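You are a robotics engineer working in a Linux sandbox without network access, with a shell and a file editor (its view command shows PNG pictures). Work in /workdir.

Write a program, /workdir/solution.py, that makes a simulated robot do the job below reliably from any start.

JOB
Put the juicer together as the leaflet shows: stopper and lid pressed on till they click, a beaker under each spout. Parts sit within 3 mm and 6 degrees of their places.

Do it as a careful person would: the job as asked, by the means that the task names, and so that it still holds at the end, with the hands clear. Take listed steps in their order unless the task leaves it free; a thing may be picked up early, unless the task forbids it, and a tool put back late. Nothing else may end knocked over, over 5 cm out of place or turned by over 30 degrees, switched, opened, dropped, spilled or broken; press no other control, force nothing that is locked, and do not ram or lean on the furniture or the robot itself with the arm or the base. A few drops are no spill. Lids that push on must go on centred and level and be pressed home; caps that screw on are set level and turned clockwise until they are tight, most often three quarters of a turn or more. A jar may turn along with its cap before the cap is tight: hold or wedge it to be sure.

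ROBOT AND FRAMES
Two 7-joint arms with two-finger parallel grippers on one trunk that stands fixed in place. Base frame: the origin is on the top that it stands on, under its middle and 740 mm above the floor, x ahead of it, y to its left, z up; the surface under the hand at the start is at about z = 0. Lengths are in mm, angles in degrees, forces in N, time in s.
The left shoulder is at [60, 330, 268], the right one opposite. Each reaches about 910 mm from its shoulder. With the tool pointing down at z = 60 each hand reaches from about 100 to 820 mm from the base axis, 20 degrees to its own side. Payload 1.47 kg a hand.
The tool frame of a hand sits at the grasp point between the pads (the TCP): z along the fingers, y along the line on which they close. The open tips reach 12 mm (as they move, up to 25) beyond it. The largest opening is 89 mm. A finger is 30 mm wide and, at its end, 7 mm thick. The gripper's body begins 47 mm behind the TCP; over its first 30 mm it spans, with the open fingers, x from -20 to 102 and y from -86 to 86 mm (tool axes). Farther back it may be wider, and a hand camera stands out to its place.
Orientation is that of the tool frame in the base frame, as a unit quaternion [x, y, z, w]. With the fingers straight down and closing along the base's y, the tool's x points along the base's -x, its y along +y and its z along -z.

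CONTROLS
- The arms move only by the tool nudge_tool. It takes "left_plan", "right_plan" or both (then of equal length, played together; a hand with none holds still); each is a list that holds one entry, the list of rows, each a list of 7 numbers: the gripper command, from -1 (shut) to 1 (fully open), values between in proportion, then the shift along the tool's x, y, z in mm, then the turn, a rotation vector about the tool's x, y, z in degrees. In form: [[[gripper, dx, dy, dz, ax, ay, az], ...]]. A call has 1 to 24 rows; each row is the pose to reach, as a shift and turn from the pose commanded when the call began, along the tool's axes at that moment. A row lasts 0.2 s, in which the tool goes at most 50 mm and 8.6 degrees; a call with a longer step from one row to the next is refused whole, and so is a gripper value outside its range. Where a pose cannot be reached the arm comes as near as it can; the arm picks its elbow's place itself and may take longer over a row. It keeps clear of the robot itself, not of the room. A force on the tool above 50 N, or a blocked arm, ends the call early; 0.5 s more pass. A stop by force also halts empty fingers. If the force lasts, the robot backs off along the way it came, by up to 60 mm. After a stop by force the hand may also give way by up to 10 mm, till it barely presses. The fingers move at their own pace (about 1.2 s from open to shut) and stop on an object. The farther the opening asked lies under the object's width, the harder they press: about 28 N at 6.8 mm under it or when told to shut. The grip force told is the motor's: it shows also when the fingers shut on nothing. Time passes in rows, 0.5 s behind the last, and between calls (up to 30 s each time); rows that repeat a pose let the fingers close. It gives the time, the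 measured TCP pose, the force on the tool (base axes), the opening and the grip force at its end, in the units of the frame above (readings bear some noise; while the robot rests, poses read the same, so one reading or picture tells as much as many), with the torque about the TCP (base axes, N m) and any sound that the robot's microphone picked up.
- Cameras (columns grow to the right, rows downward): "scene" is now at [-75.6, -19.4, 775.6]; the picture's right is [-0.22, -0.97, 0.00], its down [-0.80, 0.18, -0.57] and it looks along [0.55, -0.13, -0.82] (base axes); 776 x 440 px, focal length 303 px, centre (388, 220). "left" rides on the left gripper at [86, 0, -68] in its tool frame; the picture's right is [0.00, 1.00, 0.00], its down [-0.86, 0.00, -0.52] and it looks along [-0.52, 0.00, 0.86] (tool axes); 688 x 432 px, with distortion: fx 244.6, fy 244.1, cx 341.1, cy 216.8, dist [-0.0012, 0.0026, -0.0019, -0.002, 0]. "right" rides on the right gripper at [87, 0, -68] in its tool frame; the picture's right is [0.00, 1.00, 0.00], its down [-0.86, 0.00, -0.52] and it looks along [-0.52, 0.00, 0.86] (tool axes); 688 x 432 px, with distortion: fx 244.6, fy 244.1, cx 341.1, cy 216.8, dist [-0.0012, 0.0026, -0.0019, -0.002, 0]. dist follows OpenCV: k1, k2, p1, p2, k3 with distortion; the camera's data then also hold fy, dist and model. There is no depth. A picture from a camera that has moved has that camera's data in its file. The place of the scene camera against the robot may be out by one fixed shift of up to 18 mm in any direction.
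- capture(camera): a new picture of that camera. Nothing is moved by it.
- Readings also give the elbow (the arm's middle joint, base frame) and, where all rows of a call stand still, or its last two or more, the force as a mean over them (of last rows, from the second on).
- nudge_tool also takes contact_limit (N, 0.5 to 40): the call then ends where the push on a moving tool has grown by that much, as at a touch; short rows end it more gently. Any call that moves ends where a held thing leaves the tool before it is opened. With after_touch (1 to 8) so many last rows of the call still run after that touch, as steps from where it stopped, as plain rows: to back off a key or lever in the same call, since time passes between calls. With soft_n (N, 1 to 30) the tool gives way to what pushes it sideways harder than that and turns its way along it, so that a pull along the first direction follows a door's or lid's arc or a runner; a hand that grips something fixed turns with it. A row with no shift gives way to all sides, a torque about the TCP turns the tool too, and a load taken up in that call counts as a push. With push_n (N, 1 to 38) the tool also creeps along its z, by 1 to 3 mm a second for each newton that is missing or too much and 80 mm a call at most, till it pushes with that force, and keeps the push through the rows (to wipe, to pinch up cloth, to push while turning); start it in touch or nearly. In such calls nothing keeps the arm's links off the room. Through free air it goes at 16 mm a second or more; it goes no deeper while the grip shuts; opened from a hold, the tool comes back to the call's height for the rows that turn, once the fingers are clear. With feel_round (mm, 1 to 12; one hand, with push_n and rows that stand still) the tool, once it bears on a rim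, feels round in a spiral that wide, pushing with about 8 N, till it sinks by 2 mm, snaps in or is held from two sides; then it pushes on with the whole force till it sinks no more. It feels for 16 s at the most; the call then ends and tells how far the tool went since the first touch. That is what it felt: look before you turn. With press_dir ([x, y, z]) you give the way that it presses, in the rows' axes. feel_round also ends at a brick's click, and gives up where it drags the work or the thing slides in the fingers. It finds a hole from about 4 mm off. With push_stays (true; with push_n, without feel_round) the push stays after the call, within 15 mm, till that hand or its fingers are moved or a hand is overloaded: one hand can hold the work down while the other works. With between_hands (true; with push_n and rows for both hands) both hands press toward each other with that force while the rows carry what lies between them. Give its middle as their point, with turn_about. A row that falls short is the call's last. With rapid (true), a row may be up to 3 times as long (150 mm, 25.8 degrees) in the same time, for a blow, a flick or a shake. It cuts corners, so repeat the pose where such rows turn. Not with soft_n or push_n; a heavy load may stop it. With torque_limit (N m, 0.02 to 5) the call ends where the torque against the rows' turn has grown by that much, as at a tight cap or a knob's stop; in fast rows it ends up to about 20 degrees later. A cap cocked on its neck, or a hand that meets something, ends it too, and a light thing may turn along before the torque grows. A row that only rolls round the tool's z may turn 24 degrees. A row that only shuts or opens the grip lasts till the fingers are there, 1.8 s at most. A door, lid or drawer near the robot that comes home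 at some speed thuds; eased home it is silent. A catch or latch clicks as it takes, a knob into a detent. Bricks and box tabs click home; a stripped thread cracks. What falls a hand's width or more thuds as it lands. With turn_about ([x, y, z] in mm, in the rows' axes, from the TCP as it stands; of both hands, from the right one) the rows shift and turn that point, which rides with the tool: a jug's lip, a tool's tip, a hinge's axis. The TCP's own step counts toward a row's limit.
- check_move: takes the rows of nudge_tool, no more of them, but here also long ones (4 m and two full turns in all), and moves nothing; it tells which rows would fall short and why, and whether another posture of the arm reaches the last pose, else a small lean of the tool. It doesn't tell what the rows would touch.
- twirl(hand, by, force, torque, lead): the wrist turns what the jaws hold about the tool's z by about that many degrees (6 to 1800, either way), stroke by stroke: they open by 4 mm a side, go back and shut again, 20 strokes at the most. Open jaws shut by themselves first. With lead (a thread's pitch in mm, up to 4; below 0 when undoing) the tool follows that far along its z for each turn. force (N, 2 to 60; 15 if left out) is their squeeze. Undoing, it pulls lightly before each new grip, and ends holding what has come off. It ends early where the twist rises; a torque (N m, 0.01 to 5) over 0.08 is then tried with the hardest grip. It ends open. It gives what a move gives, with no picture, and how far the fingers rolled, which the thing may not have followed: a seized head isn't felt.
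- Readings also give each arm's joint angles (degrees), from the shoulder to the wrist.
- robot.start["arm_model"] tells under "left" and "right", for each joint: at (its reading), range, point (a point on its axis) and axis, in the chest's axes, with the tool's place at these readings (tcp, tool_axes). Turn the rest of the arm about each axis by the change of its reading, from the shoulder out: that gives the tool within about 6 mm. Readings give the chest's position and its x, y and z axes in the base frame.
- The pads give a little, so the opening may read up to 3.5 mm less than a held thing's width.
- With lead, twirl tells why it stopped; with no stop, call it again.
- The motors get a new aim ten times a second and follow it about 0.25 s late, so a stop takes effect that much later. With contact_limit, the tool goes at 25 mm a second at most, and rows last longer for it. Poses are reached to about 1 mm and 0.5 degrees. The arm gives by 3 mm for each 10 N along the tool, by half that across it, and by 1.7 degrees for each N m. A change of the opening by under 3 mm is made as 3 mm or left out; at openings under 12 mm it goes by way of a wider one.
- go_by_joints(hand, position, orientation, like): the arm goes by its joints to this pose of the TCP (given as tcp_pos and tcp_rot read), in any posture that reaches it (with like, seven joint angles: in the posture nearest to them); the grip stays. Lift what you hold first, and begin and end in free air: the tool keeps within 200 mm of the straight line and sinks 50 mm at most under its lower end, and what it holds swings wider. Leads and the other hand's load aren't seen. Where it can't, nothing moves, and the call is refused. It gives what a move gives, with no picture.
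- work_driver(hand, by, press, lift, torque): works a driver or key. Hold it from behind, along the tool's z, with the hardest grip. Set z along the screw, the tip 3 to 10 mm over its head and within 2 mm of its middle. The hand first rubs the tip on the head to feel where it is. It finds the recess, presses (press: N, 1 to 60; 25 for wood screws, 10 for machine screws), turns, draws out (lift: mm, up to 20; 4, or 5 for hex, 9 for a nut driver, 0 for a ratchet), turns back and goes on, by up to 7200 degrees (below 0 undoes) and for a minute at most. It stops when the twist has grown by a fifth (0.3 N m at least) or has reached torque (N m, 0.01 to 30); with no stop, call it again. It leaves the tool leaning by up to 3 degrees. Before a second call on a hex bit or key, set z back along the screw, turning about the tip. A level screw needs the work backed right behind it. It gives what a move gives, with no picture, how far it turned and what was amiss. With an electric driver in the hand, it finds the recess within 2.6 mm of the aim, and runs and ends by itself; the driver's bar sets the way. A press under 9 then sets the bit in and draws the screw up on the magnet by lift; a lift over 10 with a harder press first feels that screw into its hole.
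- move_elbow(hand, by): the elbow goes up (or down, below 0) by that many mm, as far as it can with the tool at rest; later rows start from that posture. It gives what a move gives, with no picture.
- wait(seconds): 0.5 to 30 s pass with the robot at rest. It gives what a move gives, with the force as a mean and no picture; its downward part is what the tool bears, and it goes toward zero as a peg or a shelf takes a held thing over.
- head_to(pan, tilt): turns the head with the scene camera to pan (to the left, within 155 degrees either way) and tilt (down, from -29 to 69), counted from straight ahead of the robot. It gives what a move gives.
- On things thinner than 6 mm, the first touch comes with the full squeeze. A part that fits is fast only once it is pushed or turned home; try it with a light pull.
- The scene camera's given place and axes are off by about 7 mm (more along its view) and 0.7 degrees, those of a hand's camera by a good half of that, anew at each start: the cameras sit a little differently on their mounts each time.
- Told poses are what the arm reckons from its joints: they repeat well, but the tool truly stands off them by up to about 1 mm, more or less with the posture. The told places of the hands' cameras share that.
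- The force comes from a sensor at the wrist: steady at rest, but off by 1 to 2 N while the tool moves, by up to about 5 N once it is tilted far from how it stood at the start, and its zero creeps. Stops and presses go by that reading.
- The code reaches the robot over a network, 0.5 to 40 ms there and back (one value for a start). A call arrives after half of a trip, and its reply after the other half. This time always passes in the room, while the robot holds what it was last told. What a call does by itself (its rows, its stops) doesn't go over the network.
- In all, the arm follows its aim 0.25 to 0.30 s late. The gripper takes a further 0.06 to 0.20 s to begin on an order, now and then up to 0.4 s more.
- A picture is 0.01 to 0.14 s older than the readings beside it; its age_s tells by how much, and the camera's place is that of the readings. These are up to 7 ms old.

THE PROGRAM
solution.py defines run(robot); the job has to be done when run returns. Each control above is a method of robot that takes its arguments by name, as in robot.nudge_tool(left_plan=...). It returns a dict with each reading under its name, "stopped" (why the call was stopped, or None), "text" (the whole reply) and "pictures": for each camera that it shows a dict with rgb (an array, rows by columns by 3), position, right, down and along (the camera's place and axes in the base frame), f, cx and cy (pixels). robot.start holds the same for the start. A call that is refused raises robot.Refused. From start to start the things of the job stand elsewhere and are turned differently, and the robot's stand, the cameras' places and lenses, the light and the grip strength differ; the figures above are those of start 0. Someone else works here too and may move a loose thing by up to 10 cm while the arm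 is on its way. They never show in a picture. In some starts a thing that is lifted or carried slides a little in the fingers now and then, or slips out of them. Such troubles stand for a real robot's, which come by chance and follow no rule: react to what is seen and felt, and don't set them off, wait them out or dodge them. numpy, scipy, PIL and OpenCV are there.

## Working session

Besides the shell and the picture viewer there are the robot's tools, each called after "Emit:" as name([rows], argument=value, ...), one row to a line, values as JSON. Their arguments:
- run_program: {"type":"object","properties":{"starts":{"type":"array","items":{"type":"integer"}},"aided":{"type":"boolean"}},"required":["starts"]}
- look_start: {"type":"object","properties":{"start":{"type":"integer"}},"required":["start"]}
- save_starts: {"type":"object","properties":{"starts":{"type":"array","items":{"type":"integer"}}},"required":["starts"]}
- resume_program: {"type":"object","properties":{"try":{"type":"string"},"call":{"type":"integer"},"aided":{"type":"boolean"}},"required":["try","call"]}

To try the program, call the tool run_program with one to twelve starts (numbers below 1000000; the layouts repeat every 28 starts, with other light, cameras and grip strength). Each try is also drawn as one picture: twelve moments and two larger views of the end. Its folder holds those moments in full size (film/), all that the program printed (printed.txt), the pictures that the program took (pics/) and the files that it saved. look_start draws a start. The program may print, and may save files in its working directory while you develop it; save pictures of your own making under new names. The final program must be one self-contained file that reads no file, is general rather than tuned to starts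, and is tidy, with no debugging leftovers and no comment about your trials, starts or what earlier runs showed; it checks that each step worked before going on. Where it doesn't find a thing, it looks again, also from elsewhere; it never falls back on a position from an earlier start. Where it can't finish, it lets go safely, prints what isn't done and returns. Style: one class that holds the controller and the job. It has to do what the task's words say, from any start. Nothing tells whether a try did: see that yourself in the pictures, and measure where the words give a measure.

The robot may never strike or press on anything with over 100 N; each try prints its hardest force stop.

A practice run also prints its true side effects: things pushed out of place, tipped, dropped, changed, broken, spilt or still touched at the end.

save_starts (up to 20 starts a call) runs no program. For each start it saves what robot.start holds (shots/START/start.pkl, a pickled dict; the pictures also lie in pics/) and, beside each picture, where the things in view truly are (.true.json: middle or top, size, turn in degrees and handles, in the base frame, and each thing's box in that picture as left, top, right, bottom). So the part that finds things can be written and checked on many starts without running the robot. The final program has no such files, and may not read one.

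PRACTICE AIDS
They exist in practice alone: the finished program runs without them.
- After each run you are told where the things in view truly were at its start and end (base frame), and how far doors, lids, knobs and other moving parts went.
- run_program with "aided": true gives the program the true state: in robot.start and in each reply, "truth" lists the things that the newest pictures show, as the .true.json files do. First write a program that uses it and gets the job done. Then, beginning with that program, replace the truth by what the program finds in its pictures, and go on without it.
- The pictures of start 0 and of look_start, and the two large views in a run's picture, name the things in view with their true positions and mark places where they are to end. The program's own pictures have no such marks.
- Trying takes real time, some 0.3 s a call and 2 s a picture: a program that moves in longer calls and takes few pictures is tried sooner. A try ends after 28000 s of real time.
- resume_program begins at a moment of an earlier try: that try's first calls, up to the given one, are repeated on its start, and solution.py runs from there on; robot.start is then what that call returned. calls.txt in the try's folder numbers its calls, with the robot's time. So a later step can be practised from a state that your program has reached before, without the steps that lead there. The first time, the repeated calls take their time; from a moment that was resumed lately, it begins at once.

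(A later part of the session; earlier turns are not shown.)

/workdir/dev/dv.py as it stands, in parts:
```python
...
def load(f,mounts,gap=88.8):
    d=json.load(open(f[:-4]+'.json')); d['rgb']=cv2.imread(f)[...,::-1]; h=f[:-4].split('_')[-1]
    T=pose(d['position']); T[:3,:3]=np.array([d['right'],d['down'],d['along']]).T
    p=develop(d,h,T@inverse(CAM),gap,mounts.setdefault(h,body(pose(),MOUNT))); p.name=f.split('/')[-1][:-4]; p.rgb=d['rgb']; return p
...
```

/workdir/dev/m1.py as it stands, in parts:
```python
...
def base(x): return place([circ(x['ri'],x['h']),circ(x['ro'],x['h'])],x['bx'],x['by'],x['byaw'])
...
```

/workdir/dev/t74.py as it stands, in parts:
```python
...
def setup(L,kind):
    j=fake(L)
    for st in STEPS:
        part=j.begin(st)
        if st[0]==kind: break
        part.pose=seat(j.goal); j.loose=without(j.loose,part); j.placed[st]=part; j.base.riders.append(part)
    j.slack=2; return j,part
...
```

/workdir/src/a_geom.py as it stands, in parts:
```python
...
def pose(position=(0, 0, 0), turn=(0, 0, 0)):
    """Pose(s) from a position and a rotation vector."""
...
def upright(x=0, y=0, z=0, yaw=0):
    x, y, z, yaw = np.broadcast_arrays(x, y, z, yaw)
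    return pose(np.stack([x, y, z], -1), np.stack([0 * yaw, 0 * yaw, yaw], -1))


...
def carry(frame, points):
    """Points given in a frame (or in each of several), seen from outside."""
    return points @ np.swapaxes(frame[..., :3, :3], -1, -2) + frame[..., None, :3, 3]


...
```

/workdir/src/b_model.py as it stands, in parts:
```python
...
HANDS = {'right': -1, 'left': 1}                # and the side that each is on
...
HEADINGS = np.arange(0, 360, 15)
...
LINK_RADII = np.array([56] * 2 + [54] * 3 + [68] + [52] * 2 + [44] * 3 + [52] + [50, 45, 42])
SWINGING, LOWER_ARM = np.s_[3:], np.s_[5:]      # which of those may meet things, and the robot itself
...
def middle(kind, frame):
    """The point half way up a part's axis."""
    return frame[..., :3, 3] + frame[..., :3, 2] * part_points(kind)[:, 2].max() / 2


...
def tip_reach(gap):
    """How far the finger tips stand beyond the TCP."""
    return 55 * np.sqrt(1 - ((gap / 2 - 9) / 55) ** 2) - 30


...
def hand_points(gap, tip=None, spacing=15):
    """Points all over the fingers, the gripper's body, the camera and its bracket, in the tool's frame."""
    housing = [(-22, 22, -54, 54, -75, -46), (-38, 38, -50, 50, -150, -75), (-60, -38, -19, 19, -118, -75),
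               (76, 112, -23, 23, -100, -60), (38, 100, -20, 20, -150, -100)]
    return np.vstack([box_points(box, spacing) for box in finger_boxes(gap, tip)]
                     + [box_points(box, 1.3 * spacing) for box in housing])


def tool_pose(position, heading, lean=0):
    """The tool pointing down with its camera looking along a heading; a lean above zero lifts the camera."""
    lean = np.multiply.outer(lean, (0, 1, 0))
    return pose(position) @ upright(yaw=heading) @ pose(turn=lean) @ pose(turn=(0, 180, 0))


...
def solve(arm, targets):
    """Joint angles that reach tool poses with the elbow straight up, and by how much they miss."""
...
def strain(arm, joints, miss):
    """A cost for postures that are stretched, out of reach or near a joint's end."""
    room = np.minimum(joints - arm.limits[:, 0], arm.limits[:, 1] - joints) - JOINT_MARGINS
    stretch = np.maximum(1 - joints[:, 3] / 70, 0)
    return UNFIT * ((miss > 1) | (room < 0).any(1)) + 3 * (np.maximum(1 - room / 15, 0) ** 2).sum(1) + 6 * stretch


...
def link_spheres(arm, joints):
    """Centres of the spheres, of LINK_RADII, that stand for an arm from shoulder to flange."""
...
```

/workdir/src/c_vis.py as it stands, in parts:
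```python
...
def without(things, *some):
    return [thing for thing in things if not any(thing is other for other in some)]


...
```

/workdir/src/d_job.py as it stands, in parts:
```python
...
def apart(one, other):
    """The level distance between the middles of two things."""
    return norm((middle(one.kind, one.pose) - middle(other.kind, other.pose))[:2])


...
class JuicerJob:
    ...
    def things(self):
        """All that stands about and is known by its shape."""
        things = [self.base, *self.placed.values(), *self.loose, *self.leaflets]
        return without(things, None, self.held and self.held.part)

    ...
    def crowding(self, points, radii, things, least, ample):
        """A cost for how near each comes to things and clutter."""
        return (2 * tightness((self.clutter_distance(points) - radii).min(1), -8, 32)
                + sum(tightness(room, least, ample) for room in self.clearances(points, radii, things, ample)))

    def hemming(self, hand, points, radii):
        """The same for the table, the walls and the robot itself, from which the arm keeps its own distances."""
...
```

```bash
cd /workdir/dev; cat > t78.py <<'E'
from t74 import *
cases=pickle.load(open('/tmp/cases1.pkl','rb'))+pickle.load(open('/tmp/cases2.pkl','rb'))
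for n in map(int,sys.argv[1:]):
    L,kind,f=cases[n]; j,part=setup(L,kind); part.pose=f; c=middle(kind,f); others=without(j.things(),part); arm=j.arms['right']
    print(n,c,'base',j.base.pose[:2,3],[(t.kind,t.pose[:2,3]) for t in j.loose if apart(t,part)<330])
    for lean in range(-75,76,15):
        T=pose((*c[:2],5+abs(lean)/4))@tool_pose((0,0,0),HEADINGS,lean)@upright(z=-tip_reach(0)); row=[]
        for h in HANDS:
          arm=j.arms[h]; q,miss=solve(arm,T); sp=link_spheres(arm,q); pts=carry(T,hand_points(0))
          flags=[('K',strain(arm,q,miss)),('T',j.crowding(pts,0,others,1,12)),('H',j.hemming(h,pts,0)),('L',j.crowding(sp[:,SWINGING],LINK_RADII[SWINGING],others,6,30)),('M',j.hemming(h,sp[:,LOWER_ARM],LINK_RADII[LOWER_ARM]))]
          row.append(''.join(next((k for k,v in flags if v[i]>=100),'.') for i in range(24)))
        print(f'{lean:4d}',*row)
E
OMP_NUM_THREADS=1 python3 t78.py 21 19 14
```

```text
21 [ 375. -350.   12.] base [ 416. -255.] [('strainer', array([381., -42.])), ('beaker', array([ 392., -611.])), ('stopper', array([ 375., -350.])), ('lid', array([ 509., -523.])), ('holder', array([ 483., -390.]))]
 -75 KHHHHHHTTTTTTTTTTTTTTTTK HKKKKKKKKKKKKKKTTTTKKTTH
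 -60 KKHHHHHHTTTTTTTTTTTTTTTK HKKKKKKKKKKKKKKTTTTTKTTH
 -45 KHHHHHHHTTTTTTTTTTTTTTTK HKKKKKKKKKKKKKKTTTTTKTTT
 -30 KTTTTTTTTTTTTTTTTTTTTTTK TKKKKKKKKKKKKKKTTTTTKTTT
 -15 KTTTTTTTTTTTTTTTTTTTTTTT TKKKKKKKKKKKKKKKTTTKKKTT
   0 KKTTTTTTTTTTTTTTTTTTTTKK KKKKKKKKKKKKKKKKKKKKKKKK
  15 KKKTTTTTTTTTTTTTTTTTTKKK KKKKTTTTTTTTTKKKKKKKKKKK
  30 KKKKKTTTTTTKKTTTTTTTKKKK KKKTTTTTTTTTTKKKKKKKKKKK
  45 KKKKKKKKKKKKKKKKKKKKKKKK KKKTTTTTTTTTTKKKKKKKKKKK
  60 KKKKKKKKKKKKKKKKKKKKKKKK KKKTTTTKTTTMMKKKKKKKKKKK
  75 KKKKKKKKKKKKKKKKKKKKKKKK KKKTTTKKTKTHHKKKKKKKKKKK
19 [ 392. -228.   11.] base [ 400. -135.] [('strainer', array([321.,  29.])), ('stopper', array([ 397., -240.])), ('lid', array([ 454., -482.])), ('holder', array([ 433., -340.]))]
 -75 HKHHHTTTTTHHTTTTTTTTTTTT HHHKKKKKKKKKKKKTTTTTKKTT
 -60 TKHHHHTTTHHHTTTTTTTTTTTT THHKKKKKKKKKKKTTTTTTKTTT
 -45 TKHHHHTTTHHTTTTTTTTTTTTT TTHKKKKKKKKKKKTTTTTTKTTT
 -30 TKKTTTTTTTTTTTTTTTTTTTTT TTTTKKKKKKKKKTTTTTTTKTTT
 -15 TKTTTTTTTTTTTTTTTTTTTTTT TTTTTTTTTTTTTTTTTTTKKKTT
   0 KKKTTTTTTTTTTTTTTTTTTTTT TTTTTTTTTTTTTTTTTTTKKKTT
  15 KKKKKTTTTTTTTTTTTTTTTTTK TTTTTTTTTTTTTTTTTTKKKKKT
  30 KKKKKKTTTTTTTTTTTTTTTTKK KTTTTTTTTTTTTTTTKKKKKKKK
  45 KKKKKKKKTKKKKKKKKKTKKKKK KKTTTTTTTTTTTTTKKKKKKKKK
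  60 KKKKKKKKKKKKKKKKKKKKKKKK KKTTTTTKTKTTTMMKKKKKKKKK
  75 KKKKKKKKKKKKKKKKKKKKKKKK KKKTTTKKTKKKHHHKKKKKKKKK
14 [ 257. -256.   12.] base [ 347. -238.] [('cage', array([ 154., -110.])), ('strainer', array([427., -27.])), ('beaker', array([ 306., -415.])), ('stopper', array([ 257., -256.])), ('holder', array([ 483., -390.]))]
 -75 HKKHHHTTTTTTTTTTTTTTTTTH HHKKKKKKKKKKKTTTTTTKKTTH
 -60 KKKKKHTTTTTTTTTTTTTTTTTK HHHKKKKKKKKKKTTTTTTKKTTH
 -45 KKKKKKTTTTTTTTTTTTTTTTKK HHHKKKKKKKKKTTTTTTTKTTTH
 -30 KKKKKKKTTTTTTTTTTTTTTKKK TTTTTKKKKKKTTTTTTTTTTTTT
 -15 KKKKKKKKTTTTTTTTTTTTKKKK TTTTTTTTTTTTTTTTTTTKKTTT
   0 KKKKKKKKKKKKKKKKKKKKKKKK TTTTTTTTTTTTTTTTTTKKKKTT
  15 KKKKKTTTKKKKKKKKKKKKTTTK TTTTTTTTTTTTTTTTTTKKKKTT
  30 KKKKKKKTTKKKKKKKKKKTTKKK TTTTTTTTTTTTTTTTTKKKKKKT
  45 KKKKKKKKKKKKKKKKKKKKKKKK TTTTTTTTTTTTTTTKKKKKKKKK
  60 KKKKKKKKKKKKKKKKKKKKKKKK KTTTTTKTKK.HHHHKKKKKKKKK
  75 KKKKKKKKKKKKKKKKKKKKKKKK KTTTKKKTKKKHHHKKKKKKKKKK
```

```bash
cd /workdir; ls dev | head -100; wc -l src/*.py solution.py; grep -n "RAKING" src/d_job.py
```

```text
__pycache__
build.py
dbg.py
drop.py
dv.py
ed.py
exp_drag.py
exp_push.py
exp_self.py
kin0.py
lg.sh
lib0.py
m1.py
m2.py
m3.py
m4.py
mont.py
old
solution_025.py
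solution_028.py
solution_029.py
t1.py
t10.py
t11.py
t12.py
t13.py
t14.py
t15.py
t16.py
t17.py
t18.py
t19.py
t2.py
t20.py
t21.py
t22.py
t23.py
t24.py
t25.py
t26.py
t27.py
t28.py
t29.py
t3.py
t30.py
t31.py
t32.py
t33.py
t34.py
t35.py
t36.py
t37.py
t38.py
t39.py
t4.py
t40.py
t41.py
t42.py
t43.py
t44.py
t45.py
t46.py
t47.py
t48.py
t49.py
t5.py
t50.py
t51.py
t52.py
t6.py
t60.py
t61.py
t62.py
t63.py
t7.py
t70.py
t71.py
t72.py
t73.py
t74.py
t75.py
t76.py
t77.py
t78.py
t8.py
t9.py
truth.py
vis0.py
x5.json
    86 src/a_geom.py
   413 src/b_model.py
   562 src/c_vis.py
  1124 src/d_job.py
  2237 solution.py
  4422 total
643:        out = -tools[:, :3, 2] if how is RAKING else np.array([0, 0, 1])
686:                                  how=RAKING)
```

```bash
cd /workdir; cat dev/t72.py; cat dev/build.py
```

```text
from t71 import *
D.log=staticmethod(lambda *a: print('   ',*a) if a[0]=='rake' else None)
j=state('029_start275',370,2); part=j.begin(STEPS[4]); j.slack=2; t=time.time()
for _ in range(3):
    p=j.plan_rake(part); print(p and (p.hand,p.cost,p.path[0][:3,3],p.path[0][:3,2]*100,middle('auger',p.end)),time.time()-t)
    if not p: break
    part.pose=p.end; a=j.access(part,j.loose); print('access',a)
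    if a<100: print(j.plan_rescue(part,j.goal)[0].cost); break
import sys,glob,re
s=''.join(open(f).read() for f in sorted(glob.glob('/workdir/src/[a-e]_*.py')))
if 'final' in sys.argv: s=''.join(l for l in s.splitlines(True) if not l.rstrip().endswith('#D'))
else: s+='\n'+open('/workdir/dev/dbg.py').read()+'\n'+'\n'.join(sys.argv[1:])+'\n'
s=re.sub(r'\n{4,}','\n\n\n',s)
open('/workdir/solution.py','w').write(s); compile(s,'solution.py','exec'); print(len(s.splitlines()),'lines')
```

```bash
cd /workdir; sed -n 1,330p src/d_job.py
```

```text
# ---------------------------------------------------------------- the job

def tightness(room, least, ample):
    """A cost for little room."""
    return 10 * np.maximum(1 - room / ample, 0) ** 2 + UNFIT * (room < least)


def apart(one, other):
    """The level distance between the middles of two things."""
    return norm((middle(one.kind, one.pose) - middle(other.kind, other.pose))[:2])


def overlap(one, other):
    """Whether two things on the table are too near each other for both to be there."""
    return apart(one, other) < 0.8 * (MARKS[one.kind][1] + MARKS[other.kind][1])


def stands_free(thing, others):
    """Whether a thing that was spotted stands in none of some others. The stopper may stand in its holder."""
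    points = carry(thing.pose, part_points(thing.kind))
    return not any(distance(points, other.kind, other.pose).min() < -8
                   or (other.kind in GRIPS and on_table(other.kind, other.pose) and overlap(thing, other))
                   for other in others if other.kind != 'holder')


def period(part):
    """The steps in which a part may be turned about its axis when it is set down. Any will do after a fall."""
    return PERIOD.get(part.kind, 15) if part.grip is GRIPS[part.kind] else 15


def doubt(part):
    return STANDING if on_table(part.kind, part.pose) else SEATED


def seat(goal):
    return goal.support.pose @ pose(goal.offset)


def parting(goal):
    """Where a part is when the fingers let it go at a goal."""
    return raised(seat(goal), goal.drop)


def table_goal(frame, drop=0):
    """A stop on the table, on the way to a part's place."""
    return Record(support=body(frame, KNOWN), offset=(0, 0, 0), rise=PICK_RISE, drop=drop, final=False)


def assembled(base, before):
    """The juicer on a base at some pose, as it will stand before a kind of part is put in."""
    built = {'base': body(base, KNOWN, 'base')}
    for kind, support, offset, _ in STEPS[:[step[0] for step in STEPS].index(before)]:
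        built[kind] = body(built[support].pose @ pose(offset), KNOWN, kind)
    return list(built.values())


def choose(candidates, wanted, least):
    """The best fitting candidates that are wanted and do not stand in one another."""
    chosen = []
    for thing in sorted(candidates, key=lambda thing: -thing.fit):
        if (thing.fit > least and [other.kind for other in chosen].count(thing.kind) < wanted.count(thing.kind)
                and not any(overlap(thing, other) for other in chosen)):
            chosen.append(thing)
    return chosen


def best_grasp(part, taking, setting):
    """The least cost of taking a part and setting it down with one grasp, and which hand and grasp that is."""
    setting = setting.reshape(len(HANDS), -1, len(HEADINGS))
    setting = np.min([np.roll(setting, turn // 15, -1) for turn in range(0, 360, period(part))], 0)
    cost = taking + setting.reshape(taking.shape)
    side, index = np.unravel_index(cost.argmin(), cost.shape)
    return Record(cost=cost.min(), hand=list(HANDS)[side], grip=part.grip, index=index)


class JuicerJob:
    """Drives the robot and keeps what is known about the parts. A step that fails raises RuntimeError."""

    def __init__(self, robot):
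        self.robot = robot
        self.reading = robot.start
        self.arms = {hand: read_arm(robot.start, hand) for hand in HANDS}
        self.aim = {hand: self.tool(hand) for hand in HANDS}
        self.opening = dict.fromkeys(HANDS, WIDE)
        self.hand = 'right'                     # the hand that moved last
        self.parked = set()
        self.trail = []                         # poses by which that hand came into a tight place
        self.barred = {hand: [] for hand in HANDS}      # poses at which something has gone wrong
        self.mounts = {hand: body(pose(), MOUNT) for hand in HANDS}
        self.table = {}                         # the table's colour in each camera
        self.tours = 0
        self.fixtures = [body(upright(), KNOWN, 'post')]
        self.fixtures += [body(arm.foot, KNOWN, 'column') for arm in self.arms.values()]
        self.heights = None                     # how high things may stand on the table
        self.room = None                        # the distance from all of them that are no parts
        self.walls = np.full(2, np.inf)         # the x of the wall ahead and the y of that to the left
        self.leaflets = []
        self.base = None
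        self.loose = []                         # parts that are not yet in their places
        self.placed = {}                        # those that are, by their step
        self.part = self.goal = None            # what is being worked on
        self.held = None
        self.slack = 0                          # by how much the usual distances are cut, where nothing else will do
        self.origins = {}                       # where a thing stood before it was first pushed
        self.handled = False                    # whether a part was moved since this was last cleared

    # ------------------------------------------------------------ readings and plain moves

    def call(self, control, **arguments):
        self.reading = getattr(self.robot, control)(**arguments)
        sound = str(self.reading.get('heard'))
        if self.part and self.part.kind in SNAP_TRAVEL and ('snap' in sound or 'click' in sound):
            self.part.clicked = True
        D.call(self, control, arguments)  #D
        return self.reading

    def tool(self, hand):
        return pose(self.reading[hand + '_tcp_pos'],
                    Rotation.from_quat(self.reading[hand + '_tcp_rot']).as_rotvec(degrees=True))

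    def joints(self, hand):
        return np.array(self.reading[hand + '_joint angles'], float)

    def gap(self, hand):
        return self.reading[hand + '_finger_gap']

    def force(self, hand):
        return np.array(self.reading[hand + '_contact_force'])

    def nudge(self, hand, moves, **limits):
        rows = [[2 * self.opening[hand] / WIDE - 1, *map(float, move)] for move in moves]
        return self.call('nudge_tool', **{hand + '_plan': [rows]}, **limits)

    def grip(self, hand, opening):
        if opening != self.opening[hand]:
            self.opening[hand] = opening
            self.nudge(hand, np.zeros((1, 6)))

    def glide(self, hand, target, step=25, touch=None):
        """Goes straight to a pose, in rows of some mm. Gives False if a touch or anything else kept it from there."""
        while True:
            move = twist(inverse(self.aim[hand]) @ target)
            count = int(np.ceil(max(norm(move[:3]) / step, norm(move[3:]) / 5, 1)))
            moves = np.outer(np.arange(1, min(count, 24) + 1) / count, move)
            if self.nudge(hand, moves, **({'contact_limit': touch} if touch else {}))['stopped']:
                self.aim[hand] = self.tool(hand)
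                return False
            self.aim[hand] = self.aim[hand] @ pose(moves[-1, :3], moves[-1, 3:])
            D.landed(self, hand)  #D
            if norm((self.tool(hand) - self.aim[hand])[:2, 3]) > 4 and norm(self.force(hand)) < 5:
                self.aim[hand] = self.tool(hand)
                return False
            if count <= 24:
                return True

    def feel_along(self, hand, targets, step=5, touch=6):
        """Goes through some poses till something is touched, and remembers the way back."""
        for target in targets:
            self.trail.append(self.aim[hand])
            if not self.glide(hand, target, step, touch):
                return False
        return True

    def back_out(self):
        while self.trail:
            self.glide(self.hand, self.trail.pop(), 12)

    def leave(self, hand, tool, way):
        """Goes from a grip to where the hand hovers. Gives whether it got there."""
        self.trail.clear()
        return all(self.glide(hand, pose(way[i]) @ tool, *pace) for i, *pace in ((1, 6), (3, 5, 12), (5, 25)))

    def swing(self, hand, target, joints):
        """Goes to a pose by the joints."""
        self.call('go_by_joints', hand=hand, position=target[:3, 3].tolist(), like=joints.tolist(),
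                  orientation=Rotation.from_matrix(target[:3, :3]).as_quat().tolist())
        self.aim[hand] = target
        D.landed(self, hand, joints)  #D
        if self.reading['stopped'] or norm(self.tool(hand)[:3, 3] - target[:3, 3]) > 5:
            self.aim[hand] = self.tool(hand)
            raise RuntimeError(f'the {hand} arm did not get there: {self.reading["stopped"]}')

    # ------------------------------------------------------------ room and routes

    def things(self):
        """All that stands about and is known by its shape."""
        things = [self.base, *self.placed.values(), *self.loose, *self.leaflets]
        return without(things, None, self.held and self.held.part)

    def holders(self):
        return [thing for thing in self.loose if thing.kind == 'holder']

    def clutter_distance(self, points):
        if self.room is None:
            return points[..., 2] - CLUTTER_TOP + 50
        cells = (points - [GROUND[0].start, GROUND[1].start, 0]) / 10
        return ndimage.map_coordinates(self.room, np.moveaxis(cells, -1, 0), order=1, mode='nearest')

    def wall_distance(self, points):
        return np.minimum(self.walls[0] - points[..., 0], self.walls[1] - points[..., 1])

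    def clearances(self, points, radii, things, ample):
        """For each of several clouds of points or spheres: how far it keeps from each of the things near by."""
        far = ample + np.max(radii)
        low, high = points.min((0, 1)) - far, points.max((0, 1)) + far
        for thing in things:
            outside = carry(thing.pose, part_points(thing.kind))
            if (low < outside.max(0)).all() and (outside.min(0) < high).all():
                yield (distance(points, thing.kind, thing.pose, far) - radii).min(1)

    def crowding(self, points, radii, things, least, ample):
        """A cost for how near each comes to things and clutter."""
        return (2 * tightness((self.clutter_distance(points) - radii).min(1), -8, 32)
                + sum(tightness(room, least, ample) for room in self.clearances(points, radii, things, ample)))

    def hemming(self, hand, points, radii):
        """The same for the table, the walls and the robot itself, from which the arm keeps its own distances."""
        own, other, far = self.arms[hand], self.arms[OTHER[hand]], 75 + np.max(radii)
        rooms = [points[..., 2] - 2, self.wall_distance(points) - 4, norm(points - own.points[1]) - 106]
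        rooms += [distance(points, kind, frame, far) - kept
                  for kind, frame, kept in (('post', pose(), 6), ('column', own.foot, 8), ('column', other.foot, 20))]
        low, high = points.min((0, 1)) - far, points.max((0, 1)) + far
        rooms += [norm(points - centre) - radius - 50 for centre, radius in zip(other.waiting, LINK_RADII)
                  if (low - radius < centre).all() and (centre < high + radius).all()]
        return tightness((np.min(rooms, 0) - radii).min(1), 0, 20)

    def rate(self, hand, paths, shell, things, margin=0):
        """The cost of each of several short paths of the tool, with points that ride on it."""
        arm, count, ends = self.arms[hand], len(paths), paths[:, [0, -1]]
        joints, miss = solve(arm, ends.reshape(-1, 4, 4))
        cost = strain(arm, joints, miss).reshape(count, 2).sum(1)
        joints = joints.reshape(count, 2, 7)
        cost += UNFIT * (abs(joints[:, 0] - joints[:, 1]).max(1) > 70)
        for tool in self.barred[hand]:
            unlike = abs((ends - tool) * (60, 60, 60, 1)).max((2, 3)).min(1)
            cost += 15 * (unlike < 25) + 4 * (unlike < 125)
        fit = cost < UNFIT
        if fit.any():
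            spheres, radii = link_spheres(arm, joints[fit].reshape(-1, 7)), LINK_RADII + margin
            cost[fit] += (self.crowding(spheres[:, SWINGING], radii[SWINGING], things, 6, 30)
                          + self.hemming(hand, spheres[:, LOWER_ARM], radii[LOWER_ARM])).reshape(-1, 2).max(1)
        for some in in_lots(np.flatnonzero(cost < UNFIT), 24):
            points = carry(paths[some], shell).reshape(len(some), -1, 3)
            cost[some] += self.crowding(points, margin, things, 1, 12)
            cost[some] += self.hemming(hand, points + (0, 0, margin), margin)
        return cost

    def either_hand(self, paths, shell, things, margin=0):
        """The same for both hands; the one at work is preferred."""
        return np.array([self.rate(hand, paths, shell, things, margin) + 3 * (hand != self.hand) for hand in HANDS])

    def leg(self, hand, start, end, shell):
        """A stretch that is straight in the joints: its postures and poses, the room at each, and its cost."""
        arm, length = self.arms[hand], norm((end - start) * JOINT_LEVERS)
        joints = np.linspace(start, end, int(length / 12) + 2)
        tools, spheres, rooms = forward(arm, joints)[0], link_spheres(arm, joints), []
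        for points, radii in ((carry(tools, shell), 0), (spheres[:, SWINGING], LINK_RADII[SWINGING])):
            bounds = np.minimum(self.clutter_distance(points) + 12, self.wall_distance(points))
            rooms += [(bounds - radii).min(1), (points[..., 2] - radii).min(1) / 2.5,
                      *self.clearances(points, radii, self.things(), 60)]
        hemming = sum(np.minimum(self.hemming(hand, *cloud), 30)
                      for cloud in ((carry(tools, shell), 0), (spheres[:, LOWER_ARM], LINK_RADII[LOWER_ARM])))
        blocked = any(room.min() < min(3, room[0] - 1, room[-1] - 1) for room in rooms)
        room = np.min(rooms, 0)
        cost = (tightness(room, -np.inf, 60) + hemming + 0.3).mean() * length / 100
        return Record(joints=joints, tools=tools, room=room, cost=np.inf if blocked else cost)

    def plan_route(self, hand, target):
        """The legs of a roomy way to a pose: up and away from the start, across, and in to the target."""
        arm, shell = self.arms[hand], hand_points(self.gap(hand), spacing=25)
        if self.held and self.held.hand == hand:
            shell = np.vstack([shell, carry(self.held.place, part_points(self.held.part.kind))])
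        start, (end,) = self.joints(hand), solve(arm, target[None])[0]
        outs = [self.leg(hand, start, via, shell) for via in [start, *postures_round(arm, self.tool(hand))]]
        ins = [self.leg(hand, via, end, shell) for via in [end, *postures_round(arm, target)]]

        def promise(pair):
            first, last = pair
            return (first.cost + last.cost + 0.003 * norm((last.joints[0] - first.joints[-1]) * JOINT_LEVERS)
                    + tightness(np.array([first.room[-1], last.room[0]]), 3, 60).sum())

        best, least = None, np.inf
        for number, (first, last) in enumerate(sorted(product(outs, ins), key=promise)):
            if first.cost + last.cost < least - 1 and (number < 25 or not best):
                across = self.leg(hand, first.joints[-1], last.joints[0], shell)
                cost = first.cost + across.cost + last.cost + 20 * (min(first.room[-1], last.room[0]) < ROOMY)
                if cost < least:
                    best, least = (first, across, last), cost
        D.route(hand, least, best)  #D
        if not best:
            raise RuntimeError(f'the {hand} hand has no free way there')
        legs = [leg for leg in best if leg is best[1] or np.ptp(leg.joints, axis=0).any()]
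        legs[-1].tools[-1] = target
        return legs

    def follow(self, hand, leg):
        """Goes along a leg: by the joints if it is roomy and the arm agrees, else feeling its way."""
        last, done = len(leg.joints) - 1, 0
        if leg.room.min() > ROOMY:
            with suppress(self.robot.Refused):
                for stop in np.linspace(0, last, int(np.ptp(leg.joints[:, 0]) // 65) + 2).astype(int)[1:]:
                    self.swing(hand, leg.tools[stop], leg.joints[stop])
                    done = stop
        for tool in leg.tools[last:done:-4][::-1]:
            D.log('feeling', tool[:3, 3], leg.room.min().round(1))  #D
            self.glide(hand, tool, 5, touch=8)
            if self.reading['stopped'] or norm(self.tool(hand)[:3, 3] - tool[:3, 3]) > 12:
                raise RuntimeError(f'the {hand} hand is held up on its way')

    def route(self, hand, target):
        """Takes a hand through free air to a pose."""
        self.hand = hand
        self.parked.discard(hand)
        self.trail.clear()
        self.barred[hand].append(target)
        for leg in self.plan_route(hand, target):
            self.follow(hand, leg)
        self.barred[hand].pop()

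    def park(self, hand):
        if hand not in self.parked:
            self.route(hand, self.arms[hand].parking)
            self.parked.add(hand)

    def travel(self, hand, target, opening):
        """Takes a hand to a pose and an opening, with the other arm out of the way."""
        self.park(OTHER[hand])
        self.grip(hand, min(opening, self.opening[hand]))
        self.route(hand, target)
```

```bash
cd /workdir; sed -n 330,740p src/d_job.py
```

```text
        self.route(hand, target)
        self.grip(hand, opening)

    # ------------------------------------------------------------ looking

    def look(self, hand):
        reply = self.robot.capture(camera=hand)
        picture = develop(reply['pictures'][hand], hand, self.tool(hand), self.gap(hand), self.mounts[hand])
        if hand in self.table:
            picture.colours = colour_maps(picture.image, self.table[hand])
        D.look(self, picture, reply)  #D
        return picture

    def view(self, hand, tool):
        """A picture from a pose, in a list; none if the hand cannot get there."""
        try:
            self.travel(hand, tool, WIDE)
        except RuntimeError as trouble:
            print(f'A view is left out: {trouble}')
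            return []
        return [self.look(hand)]

    def tour(self):
        """Pictures of the whole table from both hands, each time from other places."""
        pictures, shift = [], self.tours % 3
        self.tours += 1
        for hand, side in HANDS.items():
            own = []
            for x, y, heading in SURVEY:
                own += self.view(hand, tool_pose((x - 40 * shift, side * (y - 45 * shift), 400), side * heading))
            if hand not in self.table:
                set_true(own)
                self.table[hand] = table_colour(own)
                for picture in own:
                    picture.colours = colour_maps(picture.image, self.table[hand])
            pictures += own
        return pictures

    def survey(self):
        """Finds all parts that are still wanted, trues the cameras on them and maps what else stands about."""
        pictures = self.tour()
        wanted = [step[0] for step in STEPS if step not in self.placed] + ['base'] * (not self.placed)
        fixed = [self.base, *self.placed.values()] if self.placed else []
        candidates = [size_up(pictures, kind, x, y, fixed) for kind in dict.fromkeys(wanted)
                      for x, y in spot(pictures, kind, (-60, 740, -1150, 800), 2 + 2 * wanted.count(kind))]
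        candidates = [thing for thing in candidates if stands_free(thing, fixed + self.fixtures)]
        clear = choose(candidates, wanted, 0.55)
        settle(clear, clear + fixed, True)
        for thing in without(candidates, *clear):
            settle([thing], fixed, False)
        clear = choose(candidates, wanted, 0.55)
        for kind in dict.fromkeys(wanted):
            if [thing.kind for thing in clear].count(kind) < wanted.count(kind):
                candidates += self.fallen(pictures, kind, clear + fixed)
        found = choose(candidates, wanted, 0.38)
        for thing in found:
            thing.views = []
        self.loose = [thing for thing in found if thing.kind != 'base']
        self.base = next((thing for thing in found + fixed if thing.kind == 'base'), None)
        self.leaflets = find_leaflets(pictures)
        if self.base:
            self.loose += self.holder_near(pictures)
        self.map_clutter(pictures)
        D.surveyed(self, candidates)  #D

    def holder_near(self, pictures):
        """The stopper's holder, in a list, if it stands near the place of a beaker."""
        candidates = [size_up_holder(pictures, place, self.things()) for x, y in beaker_places(self.base.pose)[:, :2, 3]
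                      for place in spot(pictures, 'holder', (x - 140, x + 140, y - 140, y + 140), 3)
                      if all(distance(np.array([(*place, 8)]), thing.kind, thing.pose) > 8 for thing in self.things())]
        D.recognised(self, Record(kind='holder'), candidates)  #D
        return choose(candidates, ['holder'], 0.6)

    def map_clutter(self, pictures):
        self.heights = np.full(np.mgrid[GROUND].shape[1:], float(CLUTTER_TOP))
        for picture in pictures:
            carve(self.heights, picture)
        self.walls = [np.mgrid[GROUND[axis]][(self.heights == 0).sum(1 - axis) >= 10].max(initial=least) + 5
                      for axis, least in enumerate((500, 850))]
        self.heights[footprints(self.things() + self.fixtures, 20)] = 0
        self.room = clutter_room(self.heights)

    def views_of(self, thing, count):
        """Pictures of where a thing is thought to be, from well above it and from headings far apart."""
        centre, headings = middle(thing.kind, thing.pose), np.tile(HEADINGS, 2)
        heights = np.repeat([max(centre[2] + 150, 250), 360], len(HEADINGS))
        views = upright(*centre[:2], heights) @ tool_pose((0, 0, 0), headings) @ upright(x=50)
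        cost = self.either_hand(views[:, None], hand_points(WIDE), self.things()) + heights / 40
        points, others = carry(thing.pose, part_points(thing.kind)), without(self.things(), thing)
        for number, eye in enumerate(carry(views, CAMERA)[:, 0]):
            cost[:, number] += 30 * np.mean(screened(points, eye, others))
        pictures = []
        while len(pictures) < count and cost.min() < UNFIT:
            side, best = np.unravel_index(cost.argmin(), cost.shape)
            cost += 30 * np.maximum(1 - abs(wrap(headings - headings[best])) / 120, 0)
            cost[1 - side] += 5
            pictures += self.view(list(HANDS)[side], views[best])
        return pictures

    def track(self, picture, thing, spread, roam):
        """Fits a thing anew within some mm of where it was. Gives whether it is there; None if it cannot be seen."""
        before, others = thing.pose, self.things() + ([self.held.part] if self.held else [])
        stand(thing, before, spread)
        put(thing, best_shift([picture], thing, others, roam)[0])
        turn_by_tab([picture], thing)
        if thing.kind == 'cage' and not has_fallen(thing):
            yaws, fit = turn_fits(picture, thing, others)
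            stand(thing, thing.pose @ upright(yaw=wrap(yaws[fit.argmax()], 180)), spread)
        refine([(picture, thing)], others)
        (fit,), weight = agreement(picture, thing, others, thing.pose[None])
        D.tracked(self, picture, thing, before, fit, weight)  #D
        alone = thing is not self.base and on_table(thing.kind, before)
        if fit < (0.3 if alone else SHOWS) or weight < (90 if thing is self.base else 30):
            put(thing, before)
            return None if weight < (300 if thing is self.base else 30) else False
        return True

    def see_juicer(self, picture):
        """Measures the juicer as a whole, which may have been moved. Gives whether it shows."""
        base, before = self.base, self.base.pose
        seen = self.track(picture, base, BUILT if base.riders else KNOWN, 3)
        if seen is False:
            seen = hunt([picture], base, self.things(), before, MOVED, pose()) > SHOWS + 0.1
            D.log('juicer hunted', seen, twist(inverse(before) @ base.pose))  #D
            if not seen:
                put(base, before)
        return seen

    def learn_held(self, part, hand, place, pinch):
        """Measures a part that was just gripped, and keeps how it looks in the fingers."""
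        picture, others, seen = self.look(hand), without(self.things(), part), body(pose(), GRIPPED, part.kind)
        believe(seen, picture.tool @ place, GRIPPED, pinch)
        turn_by_tab([picture], seen)
        blur = 1.5 if part.kind == 'pusher' else 1      # its edges are rounded
        refine([(picture, seen)], others, (3 * blur, 2 * blur, 1.5 * blur))
        seen.edges = edges_as_seen(picture, seen, others, 2.5 * blur)
        self.held = Record(part=part, hand=hand, place=inverse(picture.tool) @ seen.pose, pinch=pinch, seen=seen)
        D.held(self, picture, picture.tool @ place, 'first', fit_of([picture], seen, others))  #D

    def see_held(self, picture):
        """Measures how the held part sits in the fingers, which may have changed."""
        held, seen, expected = self.held, self.held.seen, picture.tool @ self.held.place
        believe(seen, expected, GRIPPED, held.pinch)
        refine([(picture, seen)])
        best, best_fit = seen.pose, fit_of([picture], seen, [])
        D.held(self, picture, expected, 'steady', best_fit)  #D
        for spread in (SLID, SWUNG):
            if best_fit < 0.7:
                fit = hunt([picture], seen, [], expected, spread, held.pinch)
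                D.held(self, picture, expected, 'SLID' if fit > best_fit + 0.06 else 'slid', fit)  #D
                if fit > best_fit + 0.06:
                    best, best_fit = seen.pose, fit
        put(held.part, best)
        held.place = inverse(picture.tool) @ best

    def fallen(self, pictures, kind, others, hints=()):
        """Candidates for a part that has fallen over, at some places or wherever one may be, or askew on its seat."""
        candidates = []
        if self.heights is not None and kind in LYING:
            places = [place for place in strays(pictures, kind, self.heights, others + self.fixtures)
                      if self.wall_distance(place) > MARKS[kind][1]]
            candidates += [size_up_lying(pictures, kind, place, others) for place in [*hints, *places[:4]]]
            candidates = [thing for thing in candidates if stands_free(thing, others + self.fixtures)]
        if self.part and self.part.kind == kind and not on_table(kind, seat(self.goal)):
            frame = seat(self.goal)
            frame = frame @ upright(yaw=(yaw_of(self.part.pose) - yaw_of(frame)) * (PERIOD.get(kind) != 360))
            thing = body(frame, SEATED, kind)
            thing.fit = hunt(pictures, thing, others, frame, ASKEW, level_axes(frame, middle(kind, frame)))
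            if middle(kind, thing.pose)[2] > middle(kind, frame)[2] - 3:
                candidates.append(thing)
        return candidates

    def recognise(self, pictures, part, least):
        """Looks for a part round where it was, standing or fallen. Gives whether it shows."""
        (x, y, _), others = middle(part.kind, part.pose), without(self.things(), part)
        candidates = [size_up(pictures, part.kind, *place, others)
                      for place in [(x, y), *spot(pictures, part.kind, (x - 250, x + 250, y - 250, y + 250), 4)]]
        candidates = [thing for thing in candidates if stands_free(thing, others + self.fixtures)]
        for thing in candidates:
            settle([thing], others, False)
        hints = [thing.pose[:2, 3] for thing in choose(candidates, [part.kind], 0.3)]
        if hints or len(pictures) > 1:
            candidates += self.fallen(pictures, part.kind, others, hints)
        D.recognised(self, part, candidates)  #D
        found = choose(candidates, [part.kind], least)
        if found:
            put(part, found[0].pose)
        return bool(found)

    def find_again(self, part, picture=None):
        """Finds a part that is not where it was: in the picture at hand, from above, or on the whole table."""
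        if not (picture and self.recognise([picture], part, 0.55)):
            if not self.recognise(self.views_of(part, 3), part, SHOWS):
                self.survey()

    # ------------------------------------------------------------ choosing a grasp

    def rate_ways(self, hand, part, frames, places, pinches, rise, opening):
        """For a part at some poses and sitting so in the tool: costs, and the best ways with and without it."""
        grip, others = part.grip, without(self.things(), part)
        shell, tools = hand_points(opening, tip_reach(grip.width)), frames @ inverse(places)
        stacked = not on_table(part.kind, frames[0])
        margin = 3 * (opening == grip.leave and not stacked) - self.slack
        ways = ways_out(tools, frames @ pinches, grip.depth, rise)[:1 if stacked else 2 if len(grip.radii) > 1 else 4]

        def rubbing(chosen, paths):
            points = carry(inverse(frames[chosen, None]) @ paths, shell)
            return tightness(distance(points, part.kind, pose(), 5).min((1, 2), initial=5), 1 - 2 * self.slack, 5)

        still = self.rate(hand, tools[:, None], shell, others, margin)
        still[still < UNFIT] += rubbing(still < UNFIT, tools[still < UNFIT, None])
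        loaded, empty = np.tile(still + UNFIT, (2, len(ways), 1))
        for number, way in enumerate(ways):
            chosen = (still < UNFIT) & (np.maximum(loaded.min(0), empty.min(0)) > still + 3 + number)
            if chosen.any():
                paths = pose(way[chosen]) @ tools[chosen, None]
                cost = self.rate(hand, paths, shell, others, margin) + number
                empty[number, chosen] = cost + rubbing(chosen, paths)
                if not stacked:
                    shifts = pose(np.hstack(np.linspace(way[chosen, :-1], way[chosen, 1:], 4)[1:]))
                    load = carry(shifts @ frames[chosen, None], part_points(part.kind)).reshape(len(cost), -1, 3)
                    cost += np.minimum(self.crowding(load, 0, others + self.fixtures, -1, 10), 60)
                    cost += sum(UNFIT * (room < -3) for room in self.clearances(load, 0, self.base.riders, 10))
                loaded[number, chosen] = cost
        each = np.arange(len(tools))
        return np.maximum(loaded.min(0), empty.min(0)), ways[loaded.argmin(0), each], ways[empty.argmin(0), each]

    def grasp_costs(self, part, frame, rise, opening):
        """The cost of each of a part's grasps at a pose, by hand."""
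        options = grasps(part)
        frames = np.tile(frame, (len(options.tools), 1, 1))
        return np.array([self.rate_ways(hand, part, frames, inverse(options.tools), options.pinches, rise, opening)[0]
                         for hand in HANDS]) + options.costs

    def setting_costs(self, part, goal):
        return self.grasp_costs(part, parting(goal), goal.rise, part.grip.leave)

    def taking_costs(self, part, frame):
        cost = self.grasp_costs(part, frame, self.pick_rise(part.kind, frame), part.grip.come)
        return cost + [[2 * (hand != self.hand)] for hand in HANDS]

    def pick_rise(self, kind, frame):
        return PICK_RISE if on_table(kind, frame) else self.goal.rise

    def free_spots(self, part, near, count=5, spacing=70):
        """Stops on the bare table, the roomiest and nearest to a place first."""
        grid = np.mgrid[160:560:20, -700:500:20, 20:21].reshape(3, -1).T.astype(float)
        room = np.min([distance(grid, thing.kind, thing.pose, 200)
                       for thing in without(self.things(), part) + self.fixtures] + [self.clutter_distance(grid)], 0)
        room -= norm(part_points(part.kind)[:, :2]).max()
        merit = np.where(room > 12, np.minimum(room, 70) - 0.2 * norm(grid[:, :2] - near), -np.inf)
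        spots = []
        while len(spots) < count and np.isfinite(merit.max()):
            spots.append(grid[merit.argmax(), :2])
            merit[norm(grid[:, :2] - spots[-1]) < spacing] = -np.inf
        yaws = range(0, PERIOD.get(part.kind, 90), 90)
        return [table_goal(upright(*place, 0, yaw)) for place in spots for yaw in yaws]

    def plan_rescue(self, part, goal):
        """The grasp that stands up a part that has fallen over, or lays it where that can be done; and its goal."""
        rest, setting = next(lying_poses(part.kind)), {}
        standing = [stop for stop in self.free_spots(part, MIDDLE, 8, 120) if yaw_of(seat(stop)) == 0]
        lying = [table_goal(seat(stop) @ upright(yaw=yaw) @ rest, LAID_DOWN.get(part.kind, 0))
                 for stop in standing for yaw in range(0, 360, 45)]

        def choices(frame, ends):
            """The best grasp from a pose to each of some ends, the cheapest first."""
            options = []
            for part.grip in FALLEN_GRIPS[part.kind]:
                taking = self.taking_costs(part, frame)
                for end in ends if taking.min() < UNFIT else ():
                    key = id(part.grip), id(end)
                    if key not in setting:
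                        setting[key] = self.setting_costs(part, end) + 10 * end.final
                    options.append((best_grasp(part, taking, setting[key]), end))
            return sorted(options + [(Record(cost=np.inf), None)], key=lambda option: option[0].cost)

        best = choices(part.pose, [goal] + standing)[0]
        D.log('rescue', part.kind, 'direct', best[0].cost)  #D
        for grasp, stop in choices(part.pose, lying) if best[0].cost > 45 else ():
            if grasp.cost + 10 < min(best[0].cost, UNFIT):
                grasp.cost = max(grasp.cost, choices(seat(stop), [goal] + standing)[0][0].cost) + 10
                best = min(best, (grasp, stop), key=lambda option: option[0].cost)
        D.log('  ->', best[0].cost, best[1] and (best[0].hand, best[0].grip.at, twist(seat(best[1]))))  #D
        return best

    def plan(self, part, goal):
        """The grasp that brings a part to its goal, or to a stop from where that can be done; and which of them."""
        part.grip = GRIPS[part.kind]
        taking, setting = self.taking_costs(part, part.pose), self.setting_costs(part, goal)
        D.log('plan', part.kind, 'taking', taking.min(1), 'setting', setting.min(1))  #D
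        if part.kind == 'beaker' and goal.final and setting.min() > 12:
            starts = [(push.cost + 10, stop, self.setting_costs(part, stop)) for push, stop in self.push_starts(part)]
            D.log('  push starts', [(round(c), round(s.min())) for c, _, s in starts])  #D
            _, goal, setting = min([(0, goal, setting)] + starts, key=lambda entry: entry[0] + entry[2].min())
        best, enough = best_grasp(part, taking, setting), taking.min() + setting.min() + 30
        for stop in self.free_spots(part, MIDDLE) if max(taking.min(), setting.min()) < UNFIT else ():
            if best.cost < enough:
                break
            there = self.setting_costs(part, stop)
            first = best_grasp(part, taking, there)
            first.cost = max(first.cost, best_grasp(part, there, setting).cost) + 15
            D.log('  stop', seat(stop)[:2, 3], first.cost)  #D
            if first.cost < best.cost:
                best, goal = first, stop
        D.log('  ->', best.hand, round(best.cost, 1), 'lean', grasps(part).leans[best.index], goal.final)  #D
        return best, goal

    def best_push(self, kind, starts, ends, tools, others, margin=0, how=None):
        """The cheapest of some pushes, each given by a thing's poses before and after and the tool's pose after."""
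        how = how or PUSHES[kind]
        shell, back = hand_points(how.opening), (starts - ends)[:, :3, 3]
        back *= 1 + 14 / norm(back)[:, None]
        out = -tools[:, :3, 2] if how is RAKING else np.array([0, 0, 1])
        paths = pose(np.stack([0 * back, back / 2, back, back + 40 * out, back + 80 * out], 1)) @ tools[:, None]
        cost = self.either_hand(paths, shell, others, margin) + norm(back) / 20
        for frames, poses, least in ((ends, paths[:, :1], -4), (starts, paths[:, 2:], 4)):
            points = carry(inverse(frames[:, None]) @ poses, shell)
            cost += UNFIT * (distance(points, kind, pose(), 10).min((1, 2)) < least)
        swept = carry(np.linspace(starts, ends, 4, axis=1)[:, 1:], part_points(kind)).reshape(len(tools), -1, 3)
        cost += self.crowding(swept, 0, others + self.fixtures, 0, 8)
        side, best = np.unravel_index(cost.argmin(), cost.shape)
        return Record(cost=cost.min(), hand=list(HANDS)[side], path=paths[best], how=how, end=ends[best])

    def plan_push(self, part, place):
        """The way to push a beaker from a place to its goal. The fingers centre it if it stands a little aside."""
        way = (seat(self.goal)[:3, 3] - place)[:2]
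        turns = np.array([turn for turn in range(-45, 46, 15) if norm(way) * abs(np.sin(np.radians(turn))) < 2.5])
        options = pushes('beaker', seat(self.goal), np.degrees(np.arctan2(way[1], way[0])) + turns, norm(way) + 0.1)
        return self.best_push('beaker', *options, without(self.things(), part))

    def plan_shove(self, holder):
        """The way to push the stopper's holder off the beakers' places with the shut fingers; None if it is off."""
        beakers = carry(beaker_places(self.base.pose), circle(26, 8, count=72)).reshape(-1, 3)
        if distance(beakers, 'holder', holder.pose).min() > 3:
            return None
        options, origin = [], self.origins.get('holder', holder.pose)[:3, 3]
        for start in holder.pose @ upright(yaw=np.arange(0, 360, 90)):
            clear = [end for end in start @ upright(x=np.arange(SHOVE - 4, 0, -2))
                     if distance(beakers, 'holder', end).min() > 4 and norm(end[:3, 3] - origin) < SHOVE]
            for end in clear[-4:][:1]:
                for (heading, behind), lean in product(((0, 15), (90, 8), (180, 15), (270, 8)), range(-30, 31, 15)):
                    tool = tool_pose((-22.5 - behind, 0, 6 + abs(lean) / 4), heading, lean) @ upright(z=-tip_reach(0))
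                    options.append((start, end, end @ tool))
        return options and self.best_push('holder', *np.swapaxes(options, 0, 1), without(self.things(), holder))

    def plan_rake(self, part):
        """The way to push a part with the shut fingers to where it can be taken, or toward that; None if none."""
        centre, points = middle(part.kind, part.pose), carry(part.pose, part_points(part.kind))
        heading, lean = (table.ravel() for table in np.meshgrid(HEADINGS, np.arange(-60, 76, 15)))
        tips = tool_pose((0, 0, 0), heading, lean) @ upright(z=-tip_reach(0))
        tips = raised(tips, np.maximum(min(centre[2], 25) - 5, 5 + abs(lean) / 4))
        starts, options = np.tile(part.pose, (len(tips), 1, 1)), []
        for way, length in product(circle(1, 0, count=18), (30, 70)):
            tools = upright(*(centre + way * (length - 14 - ((centre - points) @ way).max()))[:2]) @ tips
            push = self.best_push(part.kind, starts, pose(way * length) @ starts, tools, without(self.things(), part),
                                  how=RAKING)
            if push.cost < UNFIT:
                outward = norm((centre + way * length)[:2] - MIDDLE) - norm(centre[:2] - MIDDLE)
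                options.append((push.cost + outward / 3 + min(self.access(part, self.loose, push.end), UNFIT), push))
        D.log('rake', part.kind, [(round(c), round(p.cost), p.hand, (p.end - part.pose)[:2, 3]) for c, p in options])  #D
        return min(options, key=lambda option: option[0], default=(np.inf, None))[1]

    def beaker_trouble(self, base):
        """With the base at some pose: the cost of pushing in the harder beaker, once the juicer is built."""
        others = assembled(base, 'beaker') + self.leaflets + self.holders()
        return max(self.best_push('beaker', *pushes('beaker', place, HEADINGS, 45), others, 2).cost
                   for place in beaker_places(base))

    def plan_shift(self):
        """The way to push the bare base to where both beakers can be brought in; None if that is not needed."""
        base, options, now = self.base, [], self.beaker_trouble(self.base.pose)
        for turn, length in product(range(0, 360, 10), (25, SHOVE)) if now > 18 else ():
            way = (self.origins.get('base', base.pose) @ upright(yaw=turn) @ upright(x=length) - base.pose)[:3, 3]
            end, heading = pose(way) @ base.pose, np.degrees(np.arctan2(way[1], way[0]))
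            starts, ends, tools = pushes('base', end, [heading], norm(way) + 0.1)
            tools = end @ upright(y=RIB * (abs(wrap(heading + 90 - yaw_of(end))) < 5)) @ inverse(end) @ tools
            push = self.best_push('base', starts, ends, tools, without(self.things(), base))
            if push.cost < UNFIT:
                options.append((push.cost / 3 + self.beaker_trouble(end), push))
        D.log('shift', round(now), [(round(c), (p.end - base.pose)[:2, 3]) for c, p in options])  #D
        cost, push = min(options, key=lambda option: option[0], default=(np.inf, None))
        return push if cost < min(now - 8, UNFIT) else None

    def push_starts(self, part):
        """The best few stops from which a beaker can be pushed to its goal, each with that push."""
        places = np.vstack([circle(length, 0, *seat(self.goal)[:2, 3], 24) for length in (25, 45, 70, 110)])
        room = np.min([distance(places + (0, 0, 50), thing.kind, thing.pose)
                       for thing in without(self.things(), part) + self.fixtures], 0)
        starts = [(self.plan_push(part, place), table_goal(pose(place))) for place in places[room > 36]]
        return sorted((start for start in starts if start[0].cost < UNFIT), key=lambda start: start[0].cost)[:8]

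    # ------------------------------------------------------------ taking and setting down

    def fail(self, tool, trouble):
        """Ends a step, and keeps the hand at work from poses like this one where it can."""
        self.barred[self.hand].append(tool)
        raise RuntimeError(trouble)

    def holds(self):
        """Whether the part is still in the fingers, which are first given time to shut if they are under way."""
        hand, width = self.held.hand, self.held.part.grip.width
        if 0.6 * width < self.gap(hand) < width - 2:
            self.nudge(hand, np.zeros((5, 6)))
        return self.gap(hand) > 0.6 * width

    def check_hold(self):
        if not self.holds():
            raise RuntimeError(f'the {self.held.part.kind} slipped out of the fingers')

    def still_there(self, part, planned):
```

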